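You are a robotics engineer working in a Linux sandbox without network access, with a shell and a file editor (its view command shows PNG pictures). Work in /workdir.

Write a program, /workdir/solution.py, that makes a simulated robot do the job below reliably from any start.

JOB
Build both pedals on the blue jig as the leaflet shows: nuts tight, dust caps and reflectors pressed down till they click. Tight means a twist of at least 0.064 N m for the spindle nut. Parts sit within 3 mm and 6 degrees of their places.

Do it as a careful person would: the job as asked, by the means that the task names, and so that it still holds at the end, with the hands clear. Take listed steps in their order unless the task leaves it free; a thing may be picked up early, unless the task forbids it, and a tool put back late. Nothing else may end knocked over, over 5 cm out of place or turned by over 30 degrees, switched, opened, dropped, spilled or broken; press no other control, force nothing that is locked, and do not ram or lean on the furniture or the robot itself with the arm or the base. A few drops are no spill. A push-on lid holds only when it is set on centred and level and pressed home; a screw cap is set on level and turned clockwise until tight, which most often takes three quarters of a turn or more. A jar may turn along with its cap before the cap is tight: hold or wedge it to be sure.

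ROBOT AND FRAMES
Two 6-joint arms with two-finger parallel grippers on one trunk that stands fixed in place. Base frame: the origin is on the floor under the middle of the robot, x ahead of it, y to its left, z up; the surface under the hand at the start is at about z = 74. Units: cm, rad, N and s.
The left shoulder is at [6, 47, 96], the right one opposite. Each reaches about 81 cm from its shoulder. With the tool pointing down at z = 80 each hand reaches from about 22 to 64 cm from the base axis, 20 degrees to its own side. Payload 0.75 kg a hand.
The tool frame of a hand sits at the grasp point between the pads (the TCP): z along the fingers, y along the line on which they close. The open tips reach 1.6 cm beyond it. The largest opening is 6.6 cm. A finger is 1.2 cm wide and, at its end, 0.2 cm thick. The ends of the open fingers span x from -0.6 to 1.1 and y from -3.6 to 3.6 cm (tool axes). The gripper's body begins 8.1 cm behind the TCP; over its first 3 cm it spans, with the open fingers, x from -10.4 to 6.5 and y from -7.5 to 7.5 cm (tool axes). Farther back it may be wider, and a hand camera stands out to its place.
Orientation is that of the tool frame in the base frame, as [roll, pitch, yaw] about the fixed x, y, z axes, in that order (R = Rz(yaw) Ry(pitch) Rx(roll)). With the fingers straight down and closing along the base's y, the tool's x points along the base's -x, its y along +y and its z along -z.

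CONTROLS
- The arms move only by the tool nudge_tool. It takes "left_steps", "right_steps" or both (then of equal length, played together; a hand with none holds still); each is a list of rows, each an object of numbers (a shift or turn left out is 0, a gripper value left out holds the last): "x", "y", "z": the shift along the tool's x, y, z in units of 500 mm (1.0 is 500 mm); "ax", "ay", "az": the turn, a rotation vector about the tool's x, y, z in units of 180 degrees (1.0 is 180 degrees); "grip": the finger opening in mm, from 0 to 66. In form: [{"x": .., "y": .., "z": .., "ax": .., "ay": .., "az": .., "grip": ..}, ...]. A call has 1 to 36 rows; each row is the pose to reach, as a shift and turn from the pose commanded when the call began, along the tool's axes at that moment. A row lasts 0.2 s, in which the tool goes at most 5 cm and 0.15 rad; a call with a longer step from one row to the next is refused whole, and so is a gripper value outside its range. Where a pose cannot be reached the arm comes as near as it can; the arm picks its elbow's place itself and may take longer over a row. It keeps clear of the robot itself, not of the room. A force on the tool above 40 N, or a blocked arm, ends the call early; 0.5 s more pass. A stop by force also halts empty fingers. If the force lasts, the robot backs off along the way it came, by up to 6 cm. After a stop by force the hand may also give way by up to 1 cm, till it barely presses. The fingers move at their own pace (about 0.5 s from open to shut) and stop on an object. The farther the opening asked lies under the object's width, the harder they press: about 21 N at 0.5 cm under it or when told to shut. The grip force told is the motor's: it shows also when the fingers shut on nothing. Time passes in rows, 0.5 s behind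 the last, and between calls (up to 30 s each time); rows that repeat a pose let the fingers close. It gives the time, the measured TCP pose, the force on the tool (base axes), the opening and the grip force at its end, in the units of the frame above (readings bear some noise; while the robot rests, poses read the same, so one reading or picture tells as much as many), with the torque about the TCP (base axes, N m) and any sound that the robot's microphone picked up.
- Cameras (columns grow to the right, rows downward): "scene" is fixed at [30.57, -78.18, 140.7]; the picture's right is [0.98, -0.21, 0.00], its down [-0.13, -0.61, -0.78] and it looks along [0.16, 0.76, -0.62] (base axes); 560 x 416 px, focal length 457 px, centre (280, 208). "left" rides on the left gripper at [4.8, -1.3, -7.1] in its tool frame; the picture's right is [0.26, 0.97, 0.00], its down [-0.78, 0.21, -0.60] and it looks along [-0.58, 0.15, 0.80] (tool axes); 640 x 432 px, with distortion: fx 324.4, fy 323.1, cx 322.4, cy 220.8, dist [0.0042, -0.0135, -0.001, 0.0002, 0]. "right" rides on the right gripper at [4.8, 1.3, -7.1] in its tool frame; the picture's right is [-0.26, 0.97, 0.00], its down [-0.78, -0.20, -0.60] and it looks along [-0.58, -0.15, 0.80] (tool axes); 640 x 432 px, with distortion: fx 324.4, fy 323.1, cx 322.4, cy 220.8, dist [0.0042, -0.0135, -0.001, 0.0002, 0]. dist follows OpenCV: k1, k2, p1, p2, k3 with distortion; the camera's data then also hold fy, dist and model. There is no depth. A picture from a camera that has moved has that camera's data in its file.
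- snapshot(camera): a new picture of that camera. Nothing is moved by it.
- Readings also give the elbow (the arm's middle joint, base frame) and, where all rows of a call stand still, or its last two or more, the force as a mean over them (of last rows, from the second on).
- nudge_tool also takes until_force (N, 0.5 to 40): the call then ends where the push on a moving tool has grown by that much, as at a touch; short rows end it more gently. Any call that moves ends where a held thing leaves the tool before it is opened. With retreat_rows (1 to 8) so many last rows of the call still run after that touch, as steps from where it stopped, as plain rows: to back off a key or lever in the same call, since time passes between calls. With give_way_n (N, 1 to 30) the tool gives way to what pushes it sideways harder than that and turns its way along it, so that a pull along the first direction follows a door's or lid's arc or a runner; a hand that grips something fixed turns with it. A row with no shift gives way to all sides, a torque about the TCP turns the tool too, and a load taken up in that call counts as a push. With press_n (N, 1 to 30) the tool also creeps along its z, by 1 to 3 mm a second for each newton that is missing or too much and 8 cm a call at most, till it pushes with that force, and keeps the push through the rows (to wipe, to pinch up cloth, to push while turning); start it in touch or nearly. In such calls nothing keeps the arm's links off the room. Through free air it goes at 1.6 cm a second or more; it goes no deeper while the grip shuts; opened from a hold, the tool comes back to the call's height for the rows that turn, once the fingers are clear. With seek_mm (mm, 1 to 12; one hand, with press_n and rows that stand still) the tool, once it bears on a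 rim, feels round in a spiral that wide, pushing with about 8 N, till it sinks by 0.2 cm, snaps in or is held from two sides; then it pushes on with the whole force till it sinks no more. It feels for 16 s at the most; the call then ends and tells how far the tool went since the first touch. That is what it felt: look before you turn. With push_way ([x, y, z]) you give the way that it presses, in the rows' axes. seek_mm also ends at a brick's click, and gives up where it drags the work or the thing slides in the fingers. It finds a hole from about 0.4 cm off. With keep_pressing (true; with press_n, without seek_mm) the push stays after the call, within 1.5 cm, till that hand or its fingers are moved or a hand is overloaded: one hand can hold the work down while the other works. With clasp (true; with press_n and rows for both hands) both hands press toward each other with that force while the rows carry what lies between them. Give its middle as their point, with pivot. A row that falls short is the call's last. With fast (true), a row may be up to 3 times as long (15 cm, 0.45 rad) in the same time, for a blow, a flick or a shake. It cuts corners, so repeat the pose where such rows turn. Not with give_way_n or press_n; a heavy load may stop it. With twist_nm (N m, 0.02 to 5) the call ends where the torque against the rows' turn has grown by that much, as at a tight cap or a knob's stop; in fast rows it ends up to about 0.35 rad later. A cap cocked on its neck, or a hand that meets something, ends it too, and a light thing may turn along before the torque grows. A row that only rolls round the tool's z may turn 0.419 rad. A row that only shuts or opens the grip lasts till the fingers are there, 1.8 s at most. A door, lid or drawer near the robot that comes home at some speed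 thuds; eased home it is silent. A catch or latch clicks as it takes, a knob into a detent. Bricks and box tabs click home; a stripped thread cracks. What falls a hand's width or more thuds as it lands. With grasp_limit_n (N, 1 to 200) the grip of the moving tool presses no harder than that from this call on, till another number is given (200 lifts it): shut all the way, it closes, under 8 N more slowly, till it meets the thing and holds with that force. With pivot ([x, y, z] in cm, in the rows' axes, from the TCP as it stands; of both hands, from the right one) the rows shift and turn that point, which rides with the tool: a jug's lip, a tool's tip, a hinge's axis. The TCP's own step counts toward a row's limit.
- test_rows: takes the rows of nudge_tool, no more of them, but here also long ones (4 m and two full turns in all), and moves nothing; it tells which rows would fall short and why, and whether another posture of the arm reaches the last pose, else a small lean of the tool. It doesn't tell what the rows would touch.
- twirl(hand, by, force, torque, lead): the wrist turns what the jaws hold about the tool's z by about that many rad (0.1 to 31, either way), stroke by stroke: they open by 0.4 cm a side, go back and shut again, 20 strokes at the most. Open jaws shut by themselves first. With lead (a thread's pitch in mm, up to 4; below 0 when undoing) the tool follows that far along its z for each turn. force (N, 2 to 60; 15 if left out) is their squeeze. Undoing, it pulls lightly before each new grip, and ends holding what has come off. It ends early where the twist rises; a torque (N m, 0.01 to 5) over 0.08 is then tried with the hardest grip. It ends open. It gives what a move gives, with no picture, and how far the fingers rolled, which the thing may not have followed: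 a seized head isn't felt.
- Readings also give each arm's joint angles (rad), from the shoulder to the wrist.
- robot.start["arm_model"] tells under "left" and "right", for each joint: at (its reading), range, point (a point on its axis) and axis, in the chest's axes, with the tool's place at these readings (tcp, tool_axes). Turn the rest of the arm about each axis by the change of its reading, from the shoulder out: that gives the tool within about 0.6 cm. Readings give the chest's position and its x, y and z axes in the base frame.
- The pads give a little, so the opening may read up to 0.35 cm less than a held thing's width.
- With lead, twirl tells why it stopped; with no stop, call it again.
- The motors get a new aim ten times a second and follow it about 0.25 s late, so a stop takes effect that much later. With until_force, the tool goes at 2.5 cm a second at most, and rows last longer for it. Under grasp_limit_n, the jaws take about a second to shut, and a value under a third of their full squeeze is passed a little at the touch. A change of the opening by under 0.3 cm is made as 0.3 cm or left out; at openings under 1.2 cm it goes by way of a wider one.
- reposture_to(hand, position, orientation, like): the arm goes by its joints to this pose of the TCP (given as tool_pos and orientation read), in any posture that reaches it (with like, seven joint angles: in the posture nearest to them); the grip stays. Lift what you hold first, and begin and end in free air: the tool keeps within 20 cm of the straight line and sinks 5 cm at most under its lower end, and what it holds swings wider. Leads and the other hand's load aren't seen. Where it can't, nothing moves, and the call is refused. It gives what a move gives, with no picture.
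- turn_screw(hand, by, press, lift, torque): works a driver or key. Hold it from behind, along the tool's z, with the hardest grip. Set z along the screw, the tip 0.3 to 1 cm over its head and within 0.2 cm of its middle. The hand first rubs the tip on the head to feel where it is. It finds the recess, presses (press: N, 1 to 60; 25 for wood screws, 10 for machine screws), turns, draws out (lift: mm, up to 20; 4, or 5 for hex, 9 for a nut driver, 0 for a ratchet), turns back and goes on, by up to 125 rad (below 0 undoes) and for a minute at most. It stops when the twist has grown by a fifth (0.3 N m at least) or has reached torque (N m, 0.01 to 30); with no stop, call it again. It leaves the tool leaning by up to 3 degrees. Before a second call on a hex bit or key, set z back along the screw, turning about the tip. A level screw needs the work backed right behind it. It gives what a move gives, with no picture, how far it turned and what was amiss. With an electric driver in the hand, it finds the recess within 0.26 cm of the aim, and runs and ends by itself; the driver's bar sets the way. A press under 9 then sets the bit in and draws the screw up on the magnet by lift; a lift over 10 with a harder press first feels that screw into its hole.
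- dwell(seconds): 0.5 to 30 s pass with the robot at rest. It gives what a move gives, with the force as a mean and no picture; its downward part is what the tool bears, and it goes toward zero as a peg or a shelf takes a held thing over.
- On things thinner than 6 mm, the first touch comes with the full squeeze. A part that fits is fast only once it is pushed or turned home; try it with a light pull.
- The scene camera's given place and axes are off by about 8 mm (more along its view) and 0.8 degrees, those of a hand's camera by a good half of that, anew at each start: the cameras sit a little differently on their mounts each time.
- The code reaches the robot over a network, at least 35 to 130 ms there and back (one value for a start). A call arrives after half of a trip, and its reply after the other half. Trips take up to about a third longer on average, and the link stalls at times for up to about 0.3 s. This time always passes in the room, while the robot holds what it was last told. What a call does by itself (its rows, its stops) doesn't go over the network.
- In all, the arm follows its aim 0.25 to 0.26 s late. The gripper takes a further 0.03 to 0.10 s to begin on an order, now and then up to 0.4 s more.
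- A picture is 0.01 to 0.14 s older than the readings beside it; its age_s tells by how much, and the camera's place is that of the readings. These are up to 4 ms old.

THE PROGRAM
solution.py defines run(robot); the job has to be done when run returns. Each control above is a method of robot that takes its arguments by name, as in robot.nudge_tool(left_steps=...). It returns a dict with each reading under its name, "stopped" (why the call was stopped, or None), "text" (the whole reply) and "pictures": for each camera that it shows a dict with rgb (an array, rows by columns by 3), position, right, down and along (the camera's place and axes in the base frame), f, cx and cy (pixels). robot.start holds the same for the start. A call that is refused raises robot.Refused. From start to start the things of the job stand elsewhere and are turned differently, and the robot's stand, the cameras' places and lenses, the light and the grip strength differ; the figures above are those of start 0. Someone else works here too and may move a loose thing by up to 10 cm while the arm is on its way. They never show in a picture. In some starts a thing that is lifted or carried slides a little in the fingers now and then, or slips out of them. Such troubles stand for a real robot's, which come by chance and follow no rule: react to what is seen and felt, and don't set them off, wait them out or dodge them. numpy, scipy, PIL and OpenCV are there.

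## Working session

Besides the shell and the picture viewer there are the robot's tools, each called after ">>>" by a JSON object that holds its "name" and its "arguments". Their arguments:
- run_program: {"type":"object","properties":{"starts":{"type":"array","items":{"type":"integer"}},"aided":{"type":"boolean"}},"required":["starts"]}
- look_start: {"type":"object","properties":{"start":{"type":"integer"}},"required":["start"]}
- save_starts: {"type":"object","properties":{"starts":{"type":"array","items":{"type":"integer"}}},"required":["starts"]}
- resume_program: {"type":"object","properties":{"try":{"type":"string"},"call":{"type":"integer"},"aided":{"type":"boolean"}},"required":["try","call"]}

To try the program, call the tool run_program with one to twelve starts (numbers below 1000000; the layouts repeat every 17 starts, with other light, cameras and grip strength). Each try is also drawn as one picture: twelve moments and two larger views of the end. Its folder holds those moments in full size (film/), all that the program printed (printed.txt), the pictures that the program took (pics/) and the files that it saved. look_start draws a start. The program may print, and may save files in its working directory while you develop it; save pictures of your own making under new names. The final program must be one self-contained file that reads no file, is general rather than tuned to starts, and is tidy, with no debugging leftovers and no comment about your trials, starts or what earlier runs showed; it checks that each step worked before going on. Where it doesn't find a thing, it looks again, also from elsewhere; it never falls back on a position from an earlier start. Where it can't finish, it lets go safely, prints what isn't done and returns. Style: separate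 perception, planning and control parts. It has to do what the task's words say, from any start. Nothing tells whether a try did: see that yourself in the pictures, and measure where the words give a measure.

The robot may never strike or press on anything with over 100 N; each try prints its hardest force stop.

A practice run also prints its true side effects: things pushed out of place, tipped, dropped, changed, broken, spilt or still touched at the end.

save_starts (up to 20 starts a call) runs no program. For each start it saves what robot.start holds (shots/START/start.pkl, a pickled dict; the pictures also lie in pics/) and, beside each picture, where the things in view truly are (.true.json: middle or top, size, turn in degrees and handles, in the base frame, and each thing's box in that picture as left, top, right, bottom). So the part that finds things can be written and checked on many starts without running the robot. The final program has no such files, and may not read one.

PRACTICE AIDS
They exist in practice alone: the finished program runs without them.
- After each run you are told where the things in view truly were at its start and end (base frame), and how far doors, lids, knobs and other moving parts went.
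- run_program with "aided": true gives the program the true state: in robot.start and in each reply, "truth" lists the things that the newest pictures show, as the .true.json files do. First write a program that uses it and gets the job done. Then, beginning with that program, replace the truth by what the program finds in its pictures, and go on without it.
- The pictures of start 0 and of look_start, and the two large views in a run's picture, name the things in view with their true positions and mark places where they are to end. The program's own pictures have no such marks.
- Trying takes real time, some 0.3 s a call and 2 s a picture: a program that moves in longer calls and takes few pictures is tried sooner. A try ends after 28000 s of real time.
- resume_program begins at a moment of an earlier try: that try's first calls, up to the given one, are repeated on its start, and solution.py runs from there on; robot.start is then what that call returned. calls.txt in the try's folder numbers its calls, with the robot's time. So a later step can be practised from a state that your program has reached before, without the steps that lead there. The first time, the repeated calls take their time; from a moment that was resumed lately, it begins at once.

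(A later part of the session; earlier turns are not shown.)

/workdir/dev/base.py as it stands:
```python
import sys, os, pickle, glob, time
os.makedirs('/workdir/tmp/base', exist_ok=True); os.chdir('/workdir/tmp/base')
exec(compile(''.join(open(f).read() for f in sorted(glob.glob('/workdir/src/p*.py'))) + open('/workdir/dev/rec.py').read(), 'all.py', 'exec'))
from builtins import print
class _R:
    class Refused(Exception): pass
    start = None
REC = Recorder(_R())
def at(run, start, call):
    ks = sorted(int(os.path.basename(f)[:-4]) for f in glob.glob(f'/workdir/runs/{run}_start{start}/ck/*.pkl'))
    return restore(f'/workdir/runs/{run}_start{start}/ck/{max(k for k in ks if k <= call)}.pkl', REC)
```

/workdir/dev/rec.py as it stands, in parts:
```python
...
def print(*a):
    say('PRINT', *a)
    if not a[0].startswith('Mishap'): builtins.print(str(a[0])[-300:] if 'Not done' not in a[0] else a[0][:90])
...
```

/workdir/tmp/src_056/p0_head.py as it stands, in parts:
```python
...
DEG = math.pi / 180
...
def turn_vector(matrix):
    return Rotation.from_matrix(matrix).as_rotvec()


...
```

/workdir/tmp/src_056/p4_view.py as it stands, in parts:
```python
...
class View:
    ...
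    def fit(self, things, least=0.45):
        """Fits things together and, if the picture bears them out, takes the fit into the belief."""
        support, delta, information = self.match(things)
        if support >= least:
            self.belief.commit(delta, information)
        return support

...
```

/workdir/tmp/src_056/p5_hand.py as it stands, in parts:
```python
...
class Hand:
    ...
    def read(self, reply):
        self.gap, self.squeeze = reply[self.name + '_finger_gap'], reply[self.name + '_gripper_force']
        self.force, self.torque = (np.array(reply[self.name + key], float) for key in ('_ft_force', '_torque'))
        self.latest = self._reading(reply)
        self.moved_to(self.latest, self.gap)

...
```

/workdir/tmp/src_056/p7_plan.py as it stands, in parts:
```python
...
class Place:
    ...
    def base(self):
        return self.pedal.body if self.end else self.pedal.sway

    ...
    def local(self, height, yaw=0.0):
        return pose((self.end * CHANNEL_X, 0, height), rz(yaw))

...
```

```bash
cd /workdir; for kind in washer "outer bearing" "inner bearing" seal nut cap reflector body spindle; do echo "== $kind"; grep -h "confirms .* $kind \[" runs/05[346]_start*/log.txt | awk '{print $2}' | sort | uniq -c | tr '\n' ' '; echo; done; grep -H "confirms .* washer" runs/05[46]_start*/log.txt | sed 's/runs.//; s/.log.txt//' | cut -c1-90 | awk '{printf "%s %s %s %s %s | ", $1,$3,$5,$6,$8; if (NR%3==0) print ""}'; echo;  grep -H "confirms False" runs/05[346]_start*/log.txt | grep -v "195/" | sed 's/runs.//; s/.log.txt//' | cut -c1-110 | head -n 70
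```

```text
== washer
     53 confirms 
== outer bearing
     59 confirms 
== inner bearing
     60 confirms 
== seal
     60 confirms 
== nut
     46 confirms 
== cap
     57 confirms 
== reflector
    142 confirms 
== body
     59 confirms 
== spindle
     60 confirms 
054_start178:#486 True ['washe 0.79/37'] 0.88 | 054_start178:#518 True ['washe 0.78/35'] 0.93 | 054_start179:#500 True ['washe 0.78/36'] 0.87 | 
054_start179:#545 True ['washe 0.69/22'] 0.88 | 054_start180:#509 True ['washe 0.76/32'] 0.91 | 054_start180:#542 True ['washe 0.74/29'] 0.91 | 
054_start181:#464 True ['washe 0.76/41'] 0.89 | 054_start181:#497 True ['washe 0.82/45'] 0.92 | 054_start182:#492 True ['washe 0.77/33'] 0.92 | 
054_start182:#528 True ['washe 0.76/35'] 0.87 | 054_start183:#530 True ['washe 0.84/51'] 0.70 | 054_start184:#455 True ['washe 0.80/39'] 0.78 | 
054_start184:#487 True ['washe 0.78/36'] 0.93 | 054_start185:#432 True ['washe 0.77/33'] 0.92 | 054_start185:#473 True ['washe 0.82/46'] 0.86 | 
054_start186:#575 True ['washe 0.64/18'] 0.91 | 054_start186:#609 True ['washe 0.81/43'] 0.90 | 054_start187:#488 True ['washe 0.79/37'] 0.88 | 
054_start187:#522 True ['washe 0.62/16'] 0.90 | 054_start188:#533 True ['washe 0.78/36'] 0.89 | 054_start188:#575 True ['washe 0.80/41'] 0.86 | 
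054_start189:#539 True ['washe 0.81/42'] 0.84 | 054_start189:#581 False ['washe 0.44/26'] 0.02 | 054_start189:#583 False ['washe 0.45/28'] 0.03 | 
054_start189:#589 False ['washe 0.65/36'] 0.04 | 054_start189:#589 False ['washe 0.62/38'] 0.03 | 056_start190:#493 True ['washe 0.67/20'] 0.90 | 
056_start190:#527 True ['washe 0.79/37'] 0.90 | 056_start191:#519 True ['washe 0.75/30'] 0.90 | 056_start191:#552 True ['washe 0.63/17'] 0.91 | 
056_start192:#559 True ['washe 0.70/23'] 0.87 | 056_start192:#595 True ['washe 0.80/40'] 0.88 | 056_start193:#466 True ['washe 0.80/39'] 0.92 | 
056_start193:#497 True ['washe 0.82/45'] 0.89 | 056_start194:#488 True ['washe 0.72/26'] 0.88 | 056_start194:#522 True ['washe 0.69/41'] 0.88 | 
056_start195:#489 False ['tray 0.91/107'] 0.62 | 056_start195:#491 False ['tray 0.92/119'] 0.68 | 056_start195:#496 False ['washe 0.17/8'] 0.26 | 
056_start195:#496 False ['tray 0.95/140'] 0.50 | 056_start195:#1101 True ['washe 0.72/26'] 0.88 | 056_start196:#599 True ['washe 0.80/55'] 0.91 | 
056_start196:#638 True ['washe 0.70/23'] 0.89 | 056_start197:#571 True ['washe 0.81/47'] 0.86 | 056_start197:#600 True ['washe 0.76/36'] 0.92 | 
056_start198:#488 True ['washe 0.77/43'] 0.88 | 056_start198:#518 True ['washe 0.71/38'] 0.90 | 056_start199:#617 True ['washe 0.81/42'] 0.89 | 
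056_start199:#646 True ['washe 0.75/30'] 0.86 | 056_start200:#492 True ['washe 0.79/37'] 0.89 | 056_start200:#527 True ['washe 0.80/44'] 0.89 | 
056_start201:#513 True ['washe 0.66/19'] 0.86 | 056_start201:#549 True ['washe 0.67/20'] 0.84 | 
053_start0:#340 confirms False reflector ['refle 0.06/73'] presence 0.06
053_start0:#340 confirms False reflector ['refle 0.03/90'] presence 0.03
053_start0:#422 confirms False reflector ['refle 0.00/52'] presence 0.16
053_start0:#424 confirms False reflector ['refle 0.01/49'] presence 0.17
053_start0:#429 confirms False reflector ['refle 0.06/54'] presence 0.20
053_start0:#429 confirms False reflector ['refle 0.02/89'] presence 0.16
053_start0:#598 confirms False reflector ['refle 0.10/53'] presence 0.16
053_start0:#600 confirms False reflector ['refle 0.02/48'] presence 0.17
053_start0:#605 confirms False reflector ['refle 0.03/81'] presence 0.20
053_start0:#605 confirms False reflector ['refle 0.07/45'] presence 0.11
053_start1:#304 confirms False reflector ['refle 0.08/46'] presence 0.02
053_start1:#304 confirms False reflector ['refle 0.07/77'] presence 0.03
053_start1:#461 confirms False reflector ['refle 0.30/30'] presence 0.05
053_start1:#461 confirms False reflector ['refle 0.06/72'] presence 0.03
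053_start10:#545 confirms False reflector ['refle 0.14/79'] presence 0.07
053_start10:#545 confirms False reflector ['refle 0.08/80'] presence 0.05
053_start11:#294 confirms False reflector ['refle 0.06/52'] presence 0.02
053_start11:#294 confirms False reflector ['refle 0.12/93'] presence 0.02
053_start2:#252 confirms False reflector ['refle 0.09/76'] presence 0.03
053_start2:#252 confirms False reflector ['refle 0.02/86'] presence 0.02
053_start4:#275 confirms False reflector ['refle 0.04/77'] presence 0.02
053_start4:#275 confirms False reflector ['refle 0.05/86'] presence 0.04
053_start4:#435 confirms False reflector ['refle 0.25/51'] presence 0.16
053_start4:#435 confirms False reflector ['refle 0.35/24'] presence 0.08
053_start6:#747 confirms False reflector ['refle 0.13/57'] presence 0.02
053_start6:#747 confirms False reflector ['refle 0.10/87'] presence 0.02
053_start6:#838 confirms False reflector ['refle 0.17/29'] presence 0.07
053_start6:#838 confirms False reflector ['refle 0.06/69'] presence 0.04
053_start7:#271 confirms False reflector ['refle 0.01/81'] presence 0.03
053_start7:#271 confirms False reflector ['refle 0.09/80'] presence 0.06
053_start7:#397 confirms False reflector ['refle 0.26/39'] presence 0.35
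053_start7:#397 confirms False reflector ['refle 0.09/77'] presence 0.05
053_start8:#331 confirms False reflector ['refle 0.05/66'] presence 0.06
053_start8:#331 confirms False reflector ['refle 0.05/89'] presence 0.02
053_start9:#241 confirms False reflector ['refle 0.07/77'] presence 0.03
053_start9:#241 confirms False reflector ['refle 0.03/87'] presence 0.02
054_start178:#1370 confirms False cap ['cap 0.19/146'] presence 0.92
054_start178:#1372 confirms False cap ['cap 0.19/105'] presence 0.92
054_start178:#1392 confirms False cap ['cap 0.22/68'] presence 0.21
054_start178:#1398 confirms False cap ['cap 0.09/111'] presence 0.25
054_start178:#1398 confirms False cap ['cap 0.09/121'] presence 0.20
054_start178:#1586 confirms False cap ['cap 0.19/89'] presence 0.80
054_start178:#1592 confirms False cap ['cap 0.17/123'] presence 0.80
054_start189:#581 confirms False washer ['washe 0.44/26'] presence 0.02
054_start189:#583 confirms False washer ['washe 0.45/28'] presence 0.03
054_start189:#589 confirms False washer ['washe 0.65/36'] presence 0.04
054_start189:#589 confirms False washer ['washe 0.62/38'] presence 0.03
```

```bash
cd /workdir; sed -n 1,118p src/p1_shape.py; sed -n 1,89p src/p0_head.py
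```

```text
# ======================================================================================
# Perception: solid models
# ======================================================================================

COLOURS = dict(
    table=(135, 148, 158), wood=(205, 160, 105), jig=(35, 85, 150), socket=(10, 30, 70),
    plate=(62, 56, 55), screw=(205, 198, 190), green=(40, 115, 55), bore=(18, 58, 28),
    orange=(215, 120, 25), black=(42, 40, 40), finger=(44, 40, 38), steel=(165, 158, 150),
    white=(212, 200, 182), blue=(55, 80, 150), red=(190, 55, 50), brass=(185, 140, 30),
    nut=(112, 107, 104), hollow=(4, 4, 4), shiny=(170, 165, 160))
COLOUR_ID = {name: k for k, name in enumerate(COLOURS)}
CREASED = [COLOUR_ID['green'], COLOUR_ID['jig'], COLOUR_ID['black']]
GLINTING = [COLOUR_ID['shiny'], COLOUR_ID['brass']]


def colour_features(rgb):
    """Log brightness and two log colour ratios: their steps hardly depend on the light."""
    mix = np.array([[0.2, 0.2, 0.2], [0.71, -0.71, 0], [0.41, 0.41, -0.82]], np.float32)
    return np.log(np.asarray(rgb, np.float32) + 35) @ mix.T


NOMINAL = colour_features(list(COLOURS.values()))


def box(x, y, z, colour):
    """A solid from its three ranges; a single number stands for a range about zero."""
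    ranges = [r if np.ndim(r) else (-r, r) for r in (x, y, z)]
    return np.array(list(itertools.product(*ranges)), float), colour


def cylinder(radius, z, colour, at=(0, 0), sides=24):
    """An upright cylinder, or with two radii a cone."""
    angles = (np.arange(sides) + 0.5) * 2 * math.pi / sides
    rims = [np.column_stack([at[0] + r * np.cos(angles), at[1] + r * np.sin(angles), np.full(sides, h)])
            for r, h in zip(np.broadcast_to(radius, 2), z)]
    return np.vstack(rims), colour


class Shape:
    """A rigid thing made of coloured convex solids. Only the first `outlined` of them give edges.
    With a bore, 'through' or 'blind', the last solid is a hole along z."""

    def __init__(self, solids, outlined=None, bore=None):
        self.bore = bore
        self.solids = [points for points, _ in solids]
        self.points = np.vstack([points for points, _ in solids])
        self.colours = np.array([COLOUR_ID[colour] for _, colour in solids])
        self.centres = np.array([(p.min(0) + p.max(0)) / 2 for p, _ in solids])
        self.radii = np.array([np.linalg.norm(p - c, axis=1).max() for (p, _), c in zip(solids, self.centres)])
        self.planes, ends, sides, owners, first = [], [], [], [], 0
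        for k, (points, _) in enumerate(solids):
            hull = ConvexHull(points)
            self.planes.append(np.unique(hull.equations.round(6), axis=0))
            for f, corner in np.ndindex(hull.neighbors.shape):
                g = hull.neighbors[f, corner]
                normals = hull.equations[[f, g], :3]
                if f < g and normals[0] @ normals[1] < 0.9999 and (outlined is None or k < outlined):
                    ends.append(first + np.delete(hull.simplices[f], corner))
                    sides.append(normals)
                    owners.append(k - bool(bore and k == len(solids) - 1))
            first += len(points)
        self.ends = np.array(ends, int).reshape(-1, 2)
        self.sides = np.array(sides).reshape(-1, 2, 3)
        self.owners = np.array(owners, int)
        self.sharp = np.sum(self.sides[:, 0] * self.sides[:, 1], axis=1) < 0.7
        self.middle = (self.points.min(0) + self.points.max(0)) / 2
        self.radius = np.linalg.norm(self.points - self.middle, axis=1).max()

    def visible_edges(self, eye):
        """The outlines and sharp edges that face the eye."""
        facing = np.einsum('ijk,ik->ij', self.sides, eye - self.points[self.ends[:, 0]]) > 0
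        return np.flatnonzero((facing[:, 0] != facing[:, 1]) | (self.sharp & facing.all(1)))

    def cast(self, eye, rays):
        """Distance, solid and face where each unit ray from the eye first hits."""
        depth, solid, face = np.full(len(rays), np.inf), np.zeros(len(rays), int), np.zeros(len(rays), int)
        offsets = self.centres - eye
        along = rays @ offsets.T
        near = (np.sum(offsets ** 2, axis=1) - along ** 2 < self.radii ** 2) & (along > -self.radii)
        for k in np.flatnonzero(near.any(0)):
            which, planes = np.flatnonzero(near[:, k]), self.planes[k]
            slope = rays[which] @ planes[:, :3].T
            slope[slope == 0] = 1e-12
            reach = -(planes[:, :3] @ eye + planes[:, 3]) / slope
            entries, exits = np.where(slope < 0, reach, -np.inf), np.where(slope > 0, reach, np.inf)
            entry = entries.max(1)
            hit = (entry < exits.min(1)) & (entry > 0) & (entry < depth[which])
            if self.bore and k == len(self.planes) - 1:
                passing = hit & (np.abs(planes[exits.argmin(1), 2]) > 0.9)
                depth[which[passing & (self.bore == 'through')]] = np.inf
                hit &= ~passing
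            depth[which[hit]], solid[which[hit]], face[which[hit]] = entry[hit], k, entries.argmax(1)[hit]
        return depth, solid, face

    def distance(self, points, limit=3.0):
        """How far each point lies outside the shape: a lower bound, good up to limit."""
        result = np.full(len(points), limit)
        near = np.linalg.norm(points[:, None] - self.centres, axis=2) < self.radii + limit
        for k in np.flatnonzero(near.any(0)):
            which, planes = near[:, k], self.planes[k]
            outside = (points[which] @ planes[:, :3].T + planes[:, 3]).max(1)
            result[which] = np.minimum(result[which], outside)
        return result

    def surface(self, spacing):
        """Points all over the solids, about a spacing apart, with all their corners."""
        steps = [np.linspace(0, 1, math.ceil(4 * radius / spacing) + 1) for radius in self.radii]
        points = np.vstack([np.array([(u, v, 1 - u - v) for u in step for v in step if u + v < 1.001]) @ solid[face]
                            for solid, step in zip(self.solids, steps) for face in ConvexHull(solid).simplices])
        return np.vstack([self.points, points[np.unique(np.round(points / spacing), axis=0, return_index=True)[1]]])


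def ring_shape(height, bore, *bands, sides=24):
    """A flat ring whose faces show (radius, colour) bands from the outside in."""
    solids = [cylinder(r, (-0.003 * k, height + 0.003 * k), c, sides=sides) for k, (r, c) in enumerate(bands)]
    return Shape(solids + [cylinder(bore, (-0.012, height + 0.012), 'shiny')], bore='through')


"""Builds two platform pedals on the blue jig, in the order of the leaflet.

Perception fits solid models of the things to the edges in the pictures and keeps their poses,
with the errors of arms and cameras, in one Kalman filter. Planning picks grasps that the arms
reach without touching anything else. Control brings the soft arms to those poses.
Lengths are in cm, angles in rad, forces in N.
"""
import collections
import contextlib
import functools
import itertools
import math

import cv2
import numpy as np
from scipy.spatial import ConvexHull
from scipy.spatial.distance import cdist
from scipy.spatial.transform import Rotation

# ======================================================================================
# Geometry
# ======================================================================================

DEG = math.pi / 180
EX, EY, EZ = np.eye(3)


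def turn(vector):
    """The rotation matrix of a rotation vector."""
    return cv2.Rodrigues(np.asarray(vector, float))[0]


def turn_vector(matrix):
    return Rotation.from_matrix(matrix).as_rotvec()


def rx(angle):
    return turn(EX * angle)


def ry(angle):
    return turn(EY * angle)


def rz(angle):
    return turn(EZ * angle)


def pose(position=(0, 0, 0), axes=None):
    result = np.eye(4)
    result[:3, 3] = position
    if axes is not None:
        result[:3, :3] = axes
    return result


def inverse(frame):
    return pose(-frame[:3, :3].T @ frame[:3, 3], frame[:3, :3].T)


def apply(frame, points):
    return np.asarray(points, float) @ frame[:3, :3].T + frame[:3, 3]


def shifted(frame, shift):
    return pose(frame[:3, 3] + shift, frame[:3, :3])


def skew(v):
    return np.array([[0, -v[2], v[1]], [v[2], 0, -v[0]], [-v[1], v[0], 0]])


def unit(v):
    return v / np.maximum(np.linalg.norm(v, axis=-1, keepdims=True), 1e-12)


def wrap(angle, period=2 * math.pi):
    return (angle + period / 2) % period - period / 2


def angle_between(a, b):
    return math.acos(np.clip(unit(a) @ unit(b), -1, 1))


def twist_about(point, axes=np.eye(3)):
    """Maps a shift of a point and a turn about it, both along axes, to a twist about the origin."""
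    return np.block([[axes, skew(point) @ axes], [np.zeros((3, 3)), axes]])
```

```bash
cd /workdir; cat > tmp/q1.py <<'EOF'
exec(open('/workdir/dev/base.py').read())
for run, ss in (('056', range(190, 202)), ('054', range(178, 190))):
  for s in ss:
    job = at(run, s, 99999)
    print(s, ' | '.join('%s %s' % (k[:5], '/'.join('%+.2f' % (p.part.local[2, 3] - p.fit.seat) if p.part.state == 'built' else '  -  ' for p in job.places if p.kind == k)) for k in ('spindle', 'seal', 'inner bearing', 'body', 'outer bearing', 'washer', 'nut')))
for k in (414, 449, 491):
    job = at('056', 195, k); p = [p for p in job.places if p.kind == 'outer bearing'][0]; print(k, p.part.local[:3, 3], turn_vector(p.part.local[:3, :3]) / DEG)
EOF
OMP_NUM_THREADS=1 python tmp/q1.py;  awk -F'[# ]' '$2>=405 && $2<=416' runs/056_start195/log.txt | cut -c1-160
```

```text
190 spind +0.01/+0.02 | seal -0.11/-0.15 | inner -0.11/-0.14 | body -0.00/-0.04 | outer +0.01/-0.06 | washe +0.01/-0.01 | nut -0.74/-0.77
191 spind +0.01/+0.03 | seal -0.13/-0.16 | inner -0.06/-0.16 | body -0.03/-0.09 | outer -0.01/-0.05 | washe -0.01/-0.15 | nut -0.79/-0.78
192 spind +0.03/+0.01 | seal -0.15/-0.08 | inner -0.15/-0.09 | body -0.09/-0.01 | outer -0.08/-0.00 | washe -0.06/-0.08 | nut -0.79/-0.74
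193 spind -0.01/-0.01 | seal -0.06/-0.04 | inner -0.05/-0.04 | body +0.02/+0.03 | outer -0.00/+0.03 | washe +0.03/+0.03 | nut -0.74/-0.73
194 spind +0.01/-0.01 | seal -0.11/-0.03 | inner -0.10/-0.03 | body -0.03/+0.01 | outer +0.12/+0.04 | washe -0.04/-0.03 | nut -0.75/-0.67
195 spind -0.02/+0.01 | seal -0.04/-0.12 | inner -0.05/-0.10 | body +0.04/-0.03 | outer +0.21/-0.07 | washe   -  /-0.02 | nut   -  /-0.77
196 spind -0.01/-0.00 | seal -0.03/-0.05 | inner -0.05/-0.07 | body +0.04/+0.03 | outer -0.01/-0.03 | washe +0.01/-0.06 | nut -0.72/-0.73
197 spind -0.00/+0.00 | seal -0.06/-0.12 | inner -0.05/-0.08 | body +0.00/-0.01 | outer +0.04/+0.03 | washe +0.04/-0.06 | nut -0.73/-0.75
198 spind +0.01/+0.01 | seal -0.12/-0.08 | inner -0.11/-0.09 | body -0.04/-0.03 | outer -0.08/-0.05 | washe +0.03/-0.01 | nut -0.79/-0.78
199 spind -0.01/+0.01 | seal -0.04/-0.07 | inner -0.02/-0.09 | body +0.04/-0.01 | outer +0.04/-0.02 | washe -0.03/-0.07 | nut -0.71/-0.76
200 spind +0.01/+0.01 | seal -0.18/-0.12 | inner -0.12/-0.12 | body -0.06/-0.02 | outer -0.02/+0.02 | washe +0.01/-0.07 | nut -0.76/-0.73
201 spind +0.02/+0.02 | seal -0.16/-0.17 | inner -0.17/-0.15 | body -0.04/-0.07 | outer +0.00/-0.05 | washe -0.10/-0.05 | nut -0.78/-0.79
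178 spind -0.02/-0.01 | seal -0.02/-0.03 | inner -0.03/-0.04 | body +0.04/+0.05 | outer +0.04/-0.00 | washe -0.03/-0.02 | nut -0.68/-0.72
179 spind +0.01/+0.00 | seal -0.09/-0.09 | inner -0.11/-0.09 | body -0.03/-0.00 | outer -0.02/+0.01 | washe -0.00/-0.05 | nut -0.78/-0.71
180 spind +0.03/-0.00 | seal -0.14/-0.07 | inner -0.14/-0.06 | body -0.08/+0.03 | outer -0.04/+0.02 | washe -0.11/-0.06 | nut -0.79/-0.71
181 spind +0.02/+0.02 | seal -0.18/-0.17 | inner -0.14/-0.12 | body -0.06/-0.04 | outer -0.03/-0.09 | washe +0.00/-0.03 | nut -0.78/-0.78
182 spind -0.01/+0.02 | seal -0.03/-0.09 | inner -0.00/-0.10 | body +0.05/-0.08 | outer -0.02/-0.10 | washe -0.02/-0.06 | nut -0.73/-0.79
183 spind +0.00/+0.01 | seal -0.06/-0.12 | inner -0.07/-0.11 | body +0.01/  -   | outer +0.03/  -   | washe -0.08/  -   | nut -0.71/  -  
184 spind +0.00/+0.02 | seal -0.08/-0.17 | inner -0.07/-0.14 | body +0.02/-0.05 | outer +0.02/-0.02 | washe -0.06/-0.07 | nut -0.75/-0.79
185 spind +0.02/+0.01 | seal -0.18/-0.14 | inner -0.16/-0.12 | body -0.05/-0.03 | outer -0.07/-0.01 | washe -0.02/-0.09 | nut -0.79/-0.78
186 spind -0.01/+0.03 | seal -0.00/-0.16 | inner -0.02/-0.17 | body +0.03/-0.10 | outer +0.01/-0.05 | washe -0.03/-0.09 | nut -0.72/-0.82
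187 spind +0.00/+0.01 | seal -0.16/-0.13 | inner -0.09/-0.13 | body -0.01/-0.04 | outer -0.00/-0.05 | washe -0.00/-0.03 | nut -0.77/-0.78
188 spind +0.00/+0.02 | seal -0.09/-0.17 | inner -0.11/-0.15 | body -0.02/-0.07 | outer +0.01/-0.02 | washe -0.04/-0.11 | nut -0.78/-0.78
189 spind -0.01/-0.00 | seal -0.05/-0.05 | inner -0.04/-0.05 | body +0.02/+0.01 | outer -0.00/-0.02 | washe +0.03/  -   | nut -0.72/  -  
414 [ 0.03 -0.04 11.04] [  0.04   0.18 -90.6 ]
449 [ 0.01 -0.01 11.18] [  0.2    0.24 -90.75]
491 [ 0.01 -0.01 11.18] [  0.18   0.26 -91.23]
#409  sunk to 11.91 F [ 2.1 -1.7  6.4]
#410   track outer bearing 0.91/144 (array([0.08, 0.02, 1.43]), array([133.7 ,  76.87,  46.47]))
#410   track body 0.63/165 body built [53.5 -2.1 82.2] tilt 0 yaw -86
#410   look left jig 0.90/530 tray 0.90/104
#410  feel [ 0.65 -0.24] h 11.82 up 0.04 F [ 2.1 -1.7  6.4]
#412   grip 2.62 gap 2.66 N 0.1 Fz -2.4 tz -0.04
#414   track body 0.74/368 body built [53.5 -2.1 82.2] tilt 0 yaw -86
#414   look left jig 0.86/748 tray 0.91/30 tray 0.92/108
#414 confirms True outer bearing ['outer 0.95/72'] presence 0.93
#414 == BUILD the right pedal's outer bearing t=588 cpu=169
#414 plan 0.3 right final pt [0.   0.   0.25] skew 0 way 0 az -107 lean -33 at [ 38.6 -35.4  77.5] -> az -10 lean -33 at [ 52.6 -15.5  88.7]
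#415 INSPECT right
```

```bash
cd /workdir; awk -F'[# ]' '$2>=416 && $2<=449' runs/056_start195/log.txt | grep -E "look|confirms" | cut -c1-120 | tail -n 12; OMP_NUM_THREADS=1 python dev/vs.py 056_start195 3 4 r414:270,80,105,100 414 r489:270,90,105,100 r493:275,150,105,100 r496:280,180,105,100 496
```

```text
#419   look right tray 0.89/442
#421   look right tray 0.88/364
#425   look right tray 0.92/245
#430   look right tray 0.92/363
#432   look right jig 0.94/161 tray 0.82/102
#434   look right jig 0.90/302 tray 0.83/101
#436   look right jig 0.95/185 tray 0.84/92
#438   look right jig 0.92/211 tray 0.90/93
#441   look right jig 0.90/210 tray 0.85/99
#445   look right jig 0.92/213 tray 0.92/86
#449   look right jig 0.89/294 tray 0.82/82
#449 confirms True outer bearing ['outer 0.97/85'] presence 0.98
```

View /workdir/tmp/a.png

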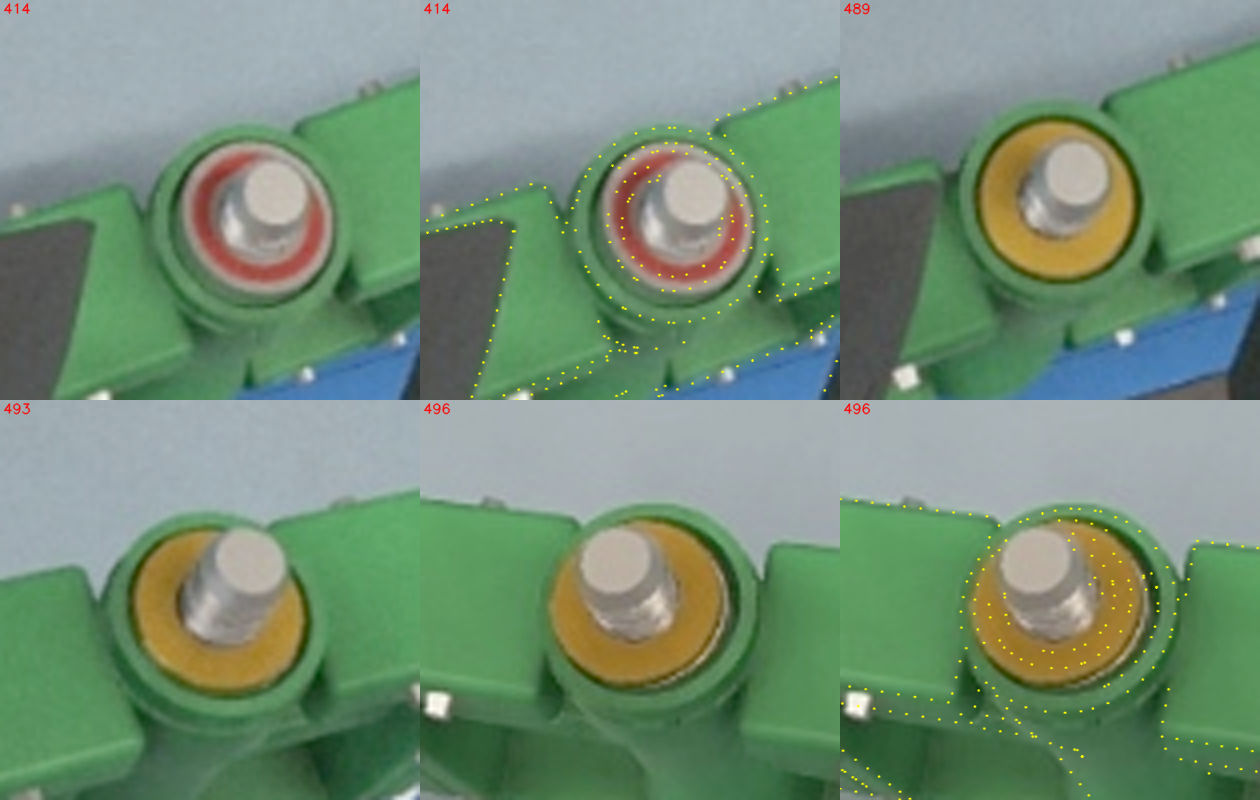

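```bash
cd /workdir; grep -E "washer |CENTRE|SCREW|tight|== BUILD" runs/056_start193/log.txt | grep -v track | cut -c1-130 | sed -n 10,60p; awk -F'[# ]' '$2>=570 && $2<=625' runs/056_start193/log.txt | grep -E "grip|settled" | cut -c1-130 | head -n 40
```

```text
#399 == BUILD the right pedal's outer bearing t=599 cpu=178
#432 == BUILD the left pedal's washer t=654 cpu=191
#466 confirms True washer ['washe 0.80/39'] presence 0.92
#466 == BUILD the right pedal's washer t=705 cpu=205
#497 confirms True washer ['washe 0.82/45'] presence 0.89
#497 == BUILD the left pedal's nut t=749 cpu=216
#536 SCREW left
#578 washer [0.38 0.02]
#578 CENTRE_WASHER left
#624 washer [0.46 0.06]
#624 MISHAP the washer is off centre
#624 PRINT Mishap: the washer is off centre.
#626 washer [0.46 0.06]
#626 CENTRE_WASHER left
#677 washer [ 0.58 -0.02]
#677 MISHAP the washer is off centre
#677 PRINT Mishap: the washer is off centre.
#679 washer [ 0.58 -0.02]
#679 CENTRE_WASHER left
#728 washer [ 0.54 -0.02]
#728 MISHAP the washer is off centre
#728 PRINT Mishap: the washer is off centre.
#730 washer [ 0.5  -0.02]
#730 CENTRE_WASHER left
#779 washer [ 0.5  -0.02]
#779 MISHAP the washer is off centre
#779 PRINT Mishap: the washer is off centre.
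#781 washer [ 0.5  -0.02]
#781 CENTRE_WASHER left
#832 washer [0.58 0.02]
#832 MISHAP the washer is off centre
#832 PRINT Mishap: the washer is off centre.
#834 washer [ 0.58 -0.02]
#834 CENTRE_WASHER left
#889 washer [ 0.62 -0.02]
#889 MISHAP the washer is off centre
#889 PRINT Mishap: the washer is off centre.
#889 SCREW left
#1060  stroke tight from 12 n 34
#1064 == BUILD the right pedal's nut t=1607 cpu=298
#1101 SCREW right
#1136 washer [ 0.06 -0.02]
#1136 SCREW right
#1324  stroke tight from 12 n 36
#1328 == BUILD the left pedal's cap t=2023 cpu=332
#1419 == BUILD the right pedal's cap t=2147 cpu=360
#1509 == BUILD the left pedal's reflector t=2340 cpu=477
#1561 == BUILD the left pedal's reflector t=2414 cpu=496
#1624 == BUILD the right pedal's reflector t=2507 cpu=521
#1678 == BUILD the right pedal's reflector t=2584 cpu=539
#570   grip 2.3 gap 2.34 N 0.1 Fz 0.7 tz 0.03
#572   settled [-0.11 -0.99  0.41] F [-2.5  3.3  0.2]
#573   grip 0 gap 1.23 N 19.5 Fz -0.1 tz 0.02
#575   grip 2.3 gap 2.34 N 0.0 Fz -0.1 tz -0.03
#587   settled [-0.75 -0.71  0.82] F [ 1.9 -1.  -1.7]
#588   grip 0 gap 1.23 N 17.4 Fz -0.6 tz 0.05
#589   grip 3.2 gap 3.24 N 0.1 Fz -0.5 tz -0.02
#590   settled [-0.69 -0.19  0.4 ] F [-2.5  1.5 -0.3]
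#591   grip 0 gap 1.23 N 17.0 Fz 3.9 tz -0.08
#592   grip 3.2 gap 3.24 N 0.0 Fz 0.7 tz -0.04
#595   settled [-0.25 -0.54  0.36] F [-1.3  0.1  0.8]
#596   grip 0 gap 1.98 N 18.7 Fz 2.9 tz -0.02
#597   grip 3.2 gap 3.18 N 0.0 Fz 0.1 tz -0.01
#601   settled [ 0.42  0.25 -0.12] F [ 6.8 -4.5 -2. ]
#602   grip 0 gap 1.68 N 17.4 Fz -3.6 tz 0.04
#603   grip 3.2 gap 3.18 N 0.1 Fz -1.8 tz -0.08
#606   settled [-0.95  0.19 -0.05] F [-5.   4.  -0.5]
#607   grip 0 gap 1.74 N 18.1 Fz 1.4 tz 0.09
#608   grip 3.2 gap 3.24 N 0.0 Fz 0.5 tz 0.03
#611   settled [0.33 1.09 0.38] F [-0.4 -0.5 -0.9]
#612   grip 0 gap 1.23 N 18.5 Fz 0.2 tz -0.06
#613   grip 3.2 gap 3.24 N 0.2 Fz -0.5 tz -0.04
#617   settled [ 0.59  0.58 -0.4 ] F [ 2.5 -0.6  0.8]
#618   grip 0 gap 0.0 N 25.6 Fz 2.0 tz -0.08
#619   grip 3.2 gap 3.21 N 0.0 Fz 0.3 tz -0.06
#619   settled [-0.02  0.55 -0.05] F [ 0.2 -0.1  0.3]
#620   grip 0 gap 0.0 N 18.3 Fz 1.9 tz 0.03
#621   grip 3.2 gap 3.21 N 0.0 Fz 0.3 tz -0.08
```

```bash
cd /workdir; ls runs/056_start193/v | grep jpg | sed 's/.jpg//' | sort -n | awk '$1>=460 && $1<=1100' | tr '\n' ' '; OMP_NUM_THREADS=1 python dev/vs.py 056_start193 4 2 r466:240,60,160,160 r536 r578:240,136,160,160 r581:240,60,160,160 r583 r624:240,136,160,160 r677 r889 r892:240,60,160,160 r960 r1058 r1064:240,136,160,160
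```

```text
462 466 469 471 473 478 485 487 489 491 493 497 500 502 504 509 517 519 521 523 525 527 530 532 536 538 540 566 578 580 582 624 626 628 630 677 679 681 683 728 730 732 734 779 781 783 785 832 834 836 838 889 891 893 919 940 960 978 999 1018 1044 1064 1068 1070 1072 1076 1085 1088 1090 1092 1094 1097 
```

View /workdir/tmp/a.png

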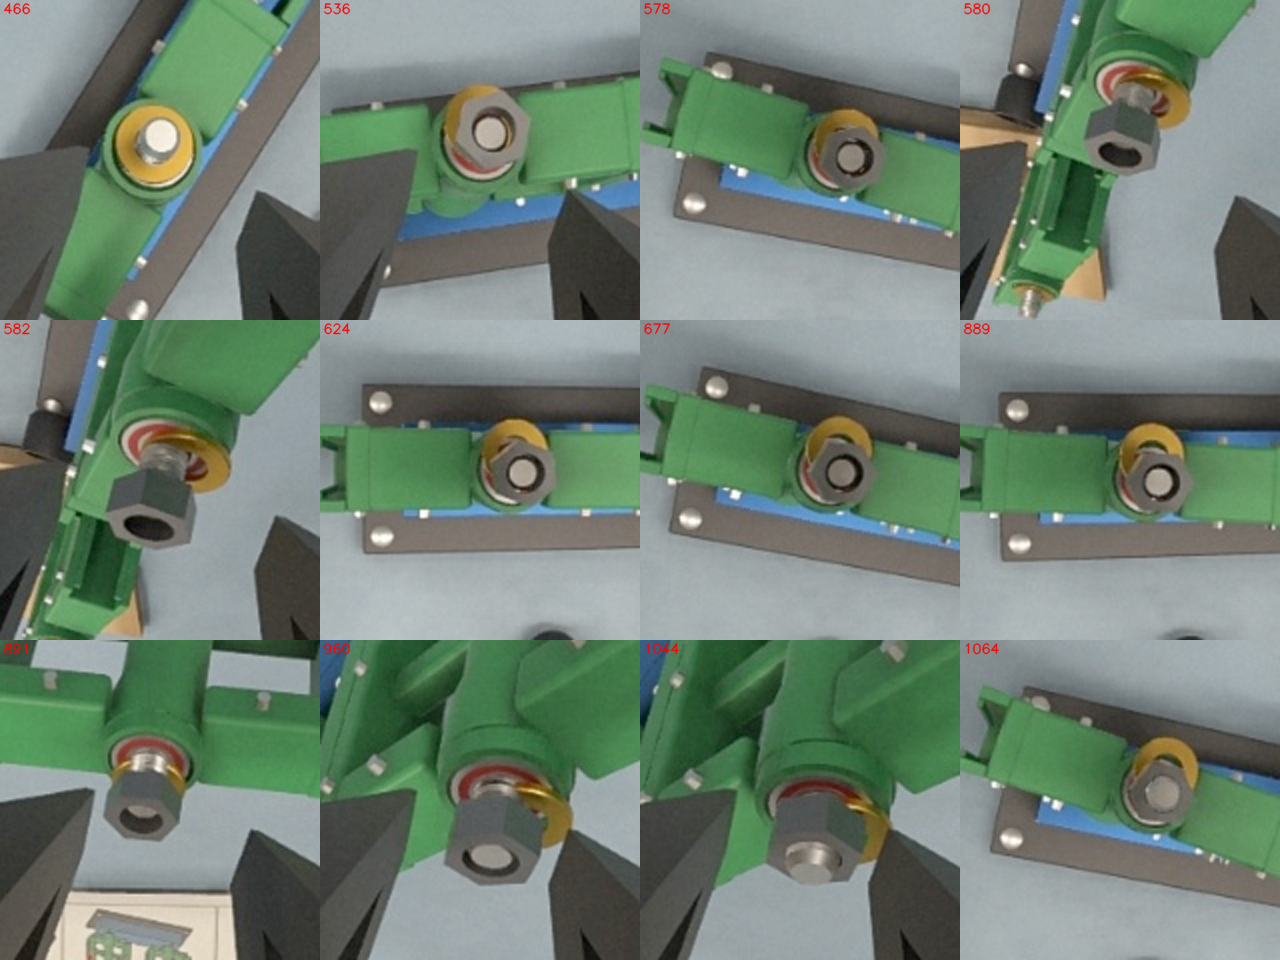

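```bash
cd /workdir; awk -F'[# ]' '$2>=1328 && $2<=1420' runs/056_start193/log.txt | grep -E "feel|push|hear|STOP|confirms|PRESS|INSERT" | cut -c1-130 | head -n 50; ls runs/056_start193/v | grep jpg | sed 's/.jpg//' | sort -n | awk '$1>=1328' | tr '\n' ' '; OMP_NUM_THREADS=1 python dev/vs.py 056_start193 3 0.66 r1352 r1372 r1390 r1396 r1440 r1530 r1580 r1740 r1768
```

```text
#1347 INSERT left
#1353  feel [-1.4 -0.6] h 13.01 up -0.00 F [1.4 0.  1.1]
#1356  feel [-2.35  0.58] h 11.69 up 0.01 F [-1.3  1.4  8.2]
#1359  feel [0.71 1.45] h 11.67 up 0.01 F [-0.1 -0.3  6.2]
#1363  feel [1.52 0.1 ] h 11.59 up -0.00 F [ 0.7 -2.2  6.1]
#1366  feel [1.13 1.02] h 11.56 up -0.00 F [ 0.7 -0.1  5.3]
#1369  feel [-0.93  0.23] h 11.57 up 0.01 F [0.  0.5 5.1]
#1372  feel [-0.36 -0.82] h 11.58 up 0.01 F [-0.7 -0.2  6.7]
#1375  feel [-0.21 -1.34] h 11.57 up 0.01 F [0.  0.2 4.9]
#1378  feel [0.81 0.61] h 11.54 up -0.00 F [ 1.1 -0.9  4.8]
#1381  feel [0.22 0.97] h 11.52 up 0.01 F [0.1 0.  5.5]
#1385 confirms True cap ['cap 0.55/124'] presence 0.98
#1385 PRESS left
#1399  push 16.0 True [-0.96  0.63 -0.31] F [ 0.7  0.6 10.5] gap 0.0
#1400  push 24.0 True [ 0.23 -0.08 -0.64] F [-3.8  3.5  8.5] gap 0.0
#1401 STOP stopped in row 9 (left hand): the force on the tool passed its limit at 42 N (the readings are from after the stop); th
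#1402  push 32.0 False [ 1.4   0.66 -0.17] F [-0.2  0.4  1.5] gap 0.0
#1403 PRESS left
#1418 heard snap
#1418  push 16.0 True [-1.19 -0.53 -1.98] F [ 0.8 -1.2 13.4] gap 0.0
1328 1331 1333 1335 1338 1347 1349 1351 1353 1356 1359 1363 1366 1369 1372 1375 1378 1381 1385 1388 1390 1406 1408 1423 1428 1430 1432 1434 1439 1446 1448 1457 1459 1461 1463 1468 1474 1476 1478 1480 1486 1492 1496 1499 1501 1512 1514 1516 1519 1527 1530 1531 1533 1534 1536 1537 1541 1542 1546 1550 1552 1563 1565 1567 1571 1580 1584 1585 1587 1588 1590 1591 1593 1594 1597 1598 1603 1604 1608 1612 1614 1627 1629 1631 1636 1643 1646 1647 1649 1650 1652 1653 1658 1659 1663 1667 1669 1680 1682 1684 1689 1694 1697 1698 1700 1701 1703 1704 1710 1711 1715 1719 1721 1732 1735 1741 1744 1747 1752 1755 1759 1762 1767 
```

View /workdir/tmp/a.png

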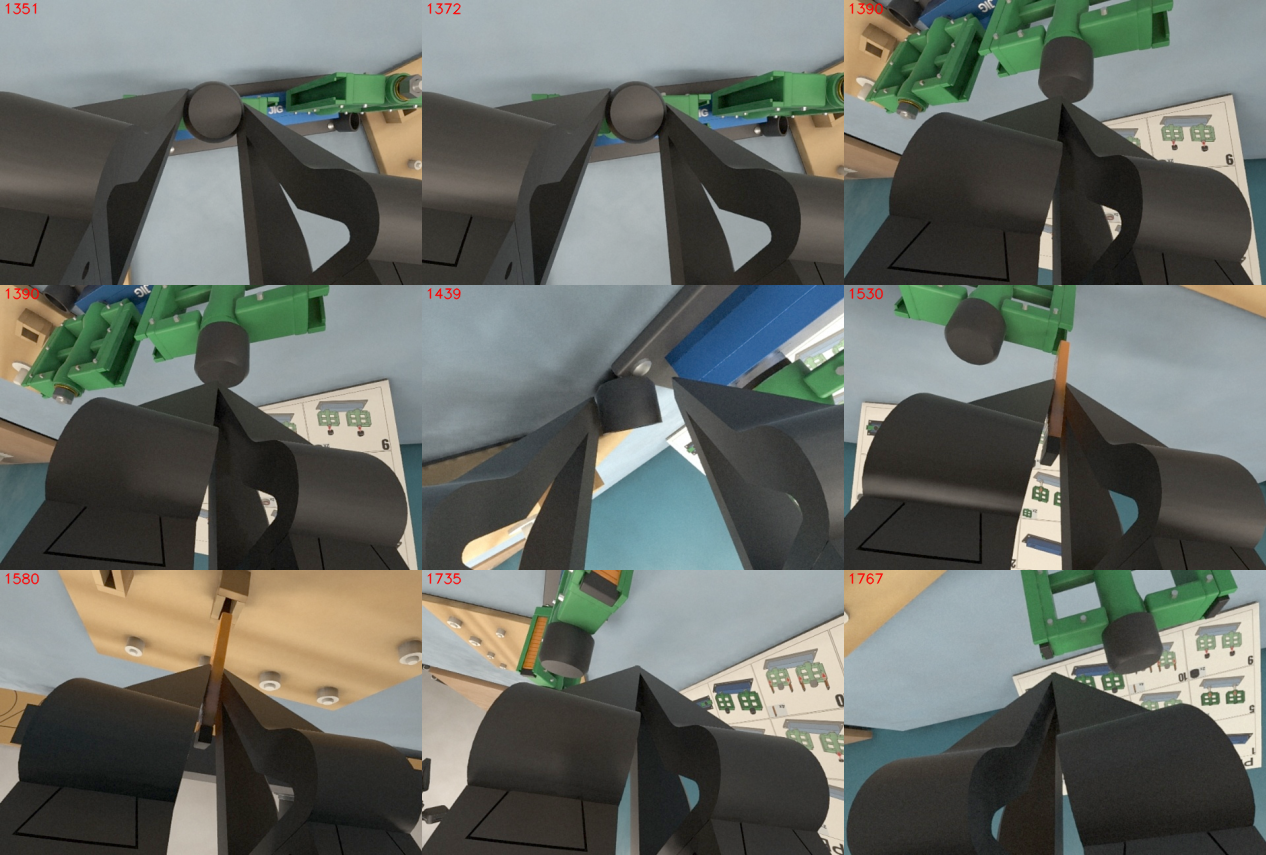

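```bash
cd /workdir; for f in runs/0[45]*_start*/log.txt; do if grep -q CENTRE_WASHER $f; then echo "== $f"; awk '/ washer \[/ && !/confirms/ {printf "%s%s%s%s ", $2,$3,$4,$5} /CENTRE_WASHER/ {on=1; printf "\n   C(%s) ", $1} /SCREW|BUILD/ {on=0} on && /grip 0 gap/ {printf "%s ", $5}' $f; echo; fi; done 2>/dev/null | cut -c1-200; grep -n "def pad_point" -A22 src/p7_plan.py; grep -n "def fingertips" -A32 src/p7_plan.py
```

```text
== runs/048_start134/log.txt
washer[0.10.38] 
   C(#651) 1.92 1.56 washer[0.10.34] washer[0.10.34] 
   C(#672) 1.92 1.25 1.9 1.25 1.51 washer[0.140.3] washer[0.140.3] 
   C(#713) 1.92 1.44 1.27 1.92 1.25 washer[0.020.1] washer[0.020.02] 
== runs/049_start143/log.txt
washer[-0.060.06] washer[0.26-0.06] 
   C(#907) 1.97 1.43 1.23 1.99 1.27 1.98 1.23 1.91 washer[-0.02-0.02] 
== runs/049_start144/log.txt
washer[0.02-0.02] washer[0.020.22] 
   C(#1334) 1.05 2.01 1.4 1.92 1.92 1.89 1.43 1.89 washer[0.060.06] 
== runs/050_start155/log.txt
washer[-0.140.1] 
   C(#708) 1.39 1.93 1.93 1.25 1.93 1.41 1.25 1.93 washer[0.020.06] washer[0.02-0.02] 
== runs/050_start157/log.txt
washer[-0.340.06] 
   C(#619) 1.68 1.94 1.94 1.94 1.42 1.62 1.54 1.91 washer[-0.220.06] washer[-0.220.02] 
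   C(#667) 1.65 1.91 1.91 1.91 1.42 1.91 1.42 1.42 washer[0.020.02] washer[0.06-0.06] 
== runs/050_start159/log.txt
washer[0.260.34] 
   C(#640) 1.25 1.24 1.24 2.03 1.94 1.94 1.24 1.24 washer[0.180.3] washer[0.180.3] 
   C(#696) 1.24 1.58 1.93 1.9 1.91 1.24 1.91 1.24 washer[0.220.3] washer[0.220.3] 
   C(#741) 1.24 1.94 1.24 1.91 1.24 1.96 1.24 1.93 washer[0.180.26] washer[0.180.26] 
   C(#789) 1.24 1.96 1.24 1.93 1.24 1.91 1.24 1.91 washer[0.180.26] washer[0.180.26] 
   C(#842) 1.24 1.94 1.24 1.91 1.24 1.93 1.24 1.93 washer[0.180.26] washer[0.180.26] 
   C(#894) 1.24 1.93 1.24 1.91 1.91 1.24 1.93 1.24 washer[0.180.26] washer[0.02-0.02] 
== runs/050_start160/log.txt
washer[-0.060.06] washer[0.14-0.34] 
   C(#999) 0.0 0.0 2.02 1.49 1.99 1.25 1.99 1.49 washer[0.14-0.3 washer[0.14-0.3 
   C(#1053) 1.25 1.73 0.0 0.0 1.99 1.25 1.2 1.99 washer[0.06-0.22] washer[0.06-0.22] 
   C(#1110) 1.22 1.92 1.39 1.92 1.39 1.92 1.39 1.92 washer[0.02-0.02] 
== runs/050_start162/log.txt
washer[0.020.26] 
   C(#812) 1.77 1.45 1.91 1.25 1.39 1.94 1.91 1.39 washer[0.06-0.02] washer[0.06-0.02] 
== runs/050_start165/log.txt
washer[-0.30.02] 
   C(#612) 1.4 1.4 1.93 1.6 1.54 1.93 1.41 1.91 washer[0.020.06] washer[0.06-0.02] 
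== runs/055_start189/log.txt
washer[0.180.14] 
   C(#724) 1.91 1.24 1.6 1.93 1.6 1.91 1.24 1.91 washer[0.140.14] washer[0.220.1] 
   C(#776) 1.39 1.24 1.99 1.39 1.99 1.53 1.91 1.93 washer[-0.020.06] 
== runs/056_start191/log.txt
washer[-0.020.06] washer[-0.1-0.14] 
   C(#891) 1.38 1.38 1.92 1.38 1.38 1.92 1.38 1.38 washer[0.06-0.06] 
== runs/056_start192/log.txt
washer[-0.060.06] washer[0.14-0.18] 
   C(#1021) 1.43 1.91 1.43 1.93 1.24 2.0 1.24 2.0 washer[-0.02-0.02] 
== runs/056_start193/log.txt
washer[0.380.02] 
   C(#578) 1.23 1.23 1.98 1.68 1.74 1.23 0.0 0.0 washer[0.460.06] washer[0.460.06] 
   C(#626) 1.23 2.07 1.23 1.23 1.23 1.23 1.23 1.23 washer[0.58-0.02] washer[0.58-0.02] 
   C(#679) 1.23 2.1 1.23 2.1 1.74 1.23 2.1 1.23 washer[0.54-0.02] washer[0.5-0.02] 
   C(#730) 1.23 1.23 2.1 1.26 2.1 1.23 2.1 1.23 washer[0.5-0.02] washer[0.5-0.02] 
   C(#781) 1.23 1.23 1.23 1.23 1.23 1.23 1.23 1.23 washer[0.580.02] washer[0.58-0.02] 
   C(#834) 1.23 1.23 1.23 1.23 1.23 1.23 1.23 1.23 washer[0.62-0.02] washer[0.06-0.02] 
== runs/056_start200/log.txt
washer[-0.020.06] washer[0.14-0.18] 
   C(#844) 1.5 1.92 1.92 1.38 1.92 1.41 1.92 1.41 washer[-0.02-0.1] 
15:def pad_point(axes, depth):
16-    """The middle of the pads at a depth over their lowest corner, in the tool's frame."""
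17-    heights = PAD @ axes[2]
18-    return PAD[np.abs(heights - heights.min() - depth) < 0.04].mean(0)
19-
20-
21-def pad_pose(point, axes, depth):
22-    return pose(point - axes @ pad_point(axes, depth), axes)
23-
24-
25-# The tool's pose on a part, the point held, the turn that the closing fingers give the part, and the ways
26-# in which the hand may come: from 0, along the fingers, to 1, straight down.
27-Grasp = collections.namedtuple('Grasp', 'tool point width opening skew cost ways')
28-
29-
30-def grasps(point, width, opening, depth, leans, azimuths=(0,), skews=(0,), about=EZ, cost=0.0):
31-    """Grasps of a point from many ways, in degrees; with no depth, by the very ends of the fingers.
32-    They are skewed about z for a part that stands, and about x for one that lies."""
33-    result = []
34-    for lean, sign, azimuth, skew in itertools.product(leans, (1, -1), azimuths, skews):
35-        vector = rz(azimuth * DEG) @ about * skew * DEG
36-        axes = turn(vector) @ tool_axes(azimuth * DEG, sign * lean * DEG)
37-        pad = pad_point(axes * np.sign(90 - lean), depth) if depth else np.array([0.3, 0, 1.2])
350:    def fingertips(self, part, point, depth, gap, turns=(0,), costs=lambda azimuth: 0):
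351-        """The cost, hand and tool's axes for working on a part at a point with the pads, while the tool makes some turns."""
352-        attitudes = [(azimuth * DEG, lean * DEG) for azimuth in range(-110, 111, 5) for lean in (-44, -36, -28, 22, 30, 37, 44, 51)]
353-        runs = [[pad_pose(point, tool_axes(azimuth + by, lean), depth) for azimuth, lean in attitudes] for by in turns]
354-        totals = [((lean - 30 * DEG * np.sign(lean)) / 0.3) ** 2 + 4 * (lean < 0) + costs(azimuth) + misgiving(tool, part.failures)
355-                  for (azimuth, lean), tool in zip(attitudes, runs[0])]
356-        cost, hand, k = self.choose([*runs, backed(np.array(runs[0]), 4)], totals, gap, skip=[part])
357-        return cost, hand, tool_axes(*attitudes[k])
358-
359-    def pressing(self, place):
360-        """The cost, hand and tool's axes for pressing a part home. On a reflector the fingers lean along its width."""
361-        part = place.part
362-        width = math.atan2(part.pose[1, 1], part.pose[0, 1])
363-        return self.fingertips(part, part.top + 0.4 * EZ, 0.02, 0,
364-                               costs=lambda azimuth: abs(place.end) * (wrap(azimuth - width, math.pi) / 0.4) ** 2)
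365-
366-    def sweep(self, body, by):
367-        """A hand, an end of the body and the tool's axes for pushing the body round by an angle."""
368-        options = [(end, tool_axes(azimuth * DEG, lean * DEG)) for end in (1, -1) for azimuth in range(-105, 106, 15)
369-                   for lean in (-38, -25, 15, 30, 43)]
370-        angles = np.linspace(-RUN_UP * np.sign(by), by, 4)
371-        runs = np.array([[push_pose(body.pose, angle, np.sign(by), *option) for option in options] for angle in angles])
372-        riding = [thing for thing in self.scene.things if body in (thing, thing.parent)]
373-        _, hand, k = self.choose([raised(runs[0], 3), *runs], 0, 0, skip=riding)
374-        return hand, *options[k]
375-
376-    def touches(self, part):
377-        """The costs, hands and poses with which shut fingertips get onto a loose part, the best first."""
378-        points, found = apply(part.pose, load_points(part.name)), []
379-        for share, hand in itertools.product((0, 0.75, -0.75), self.scene.hands):
380-            spot = part.centre + share * part.shape.radius * part.axis
381-            spot[2] = points[np.linalg.norm((points - spot)[:, :2], axis=1) < 1.4, 2].max(initial=TABLE)
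382-            tools = np.array([pad_pose(spot, tool_axes(azimuth * DEG, lean * DEG) @ rz(roll * DEG), 0.02)
```

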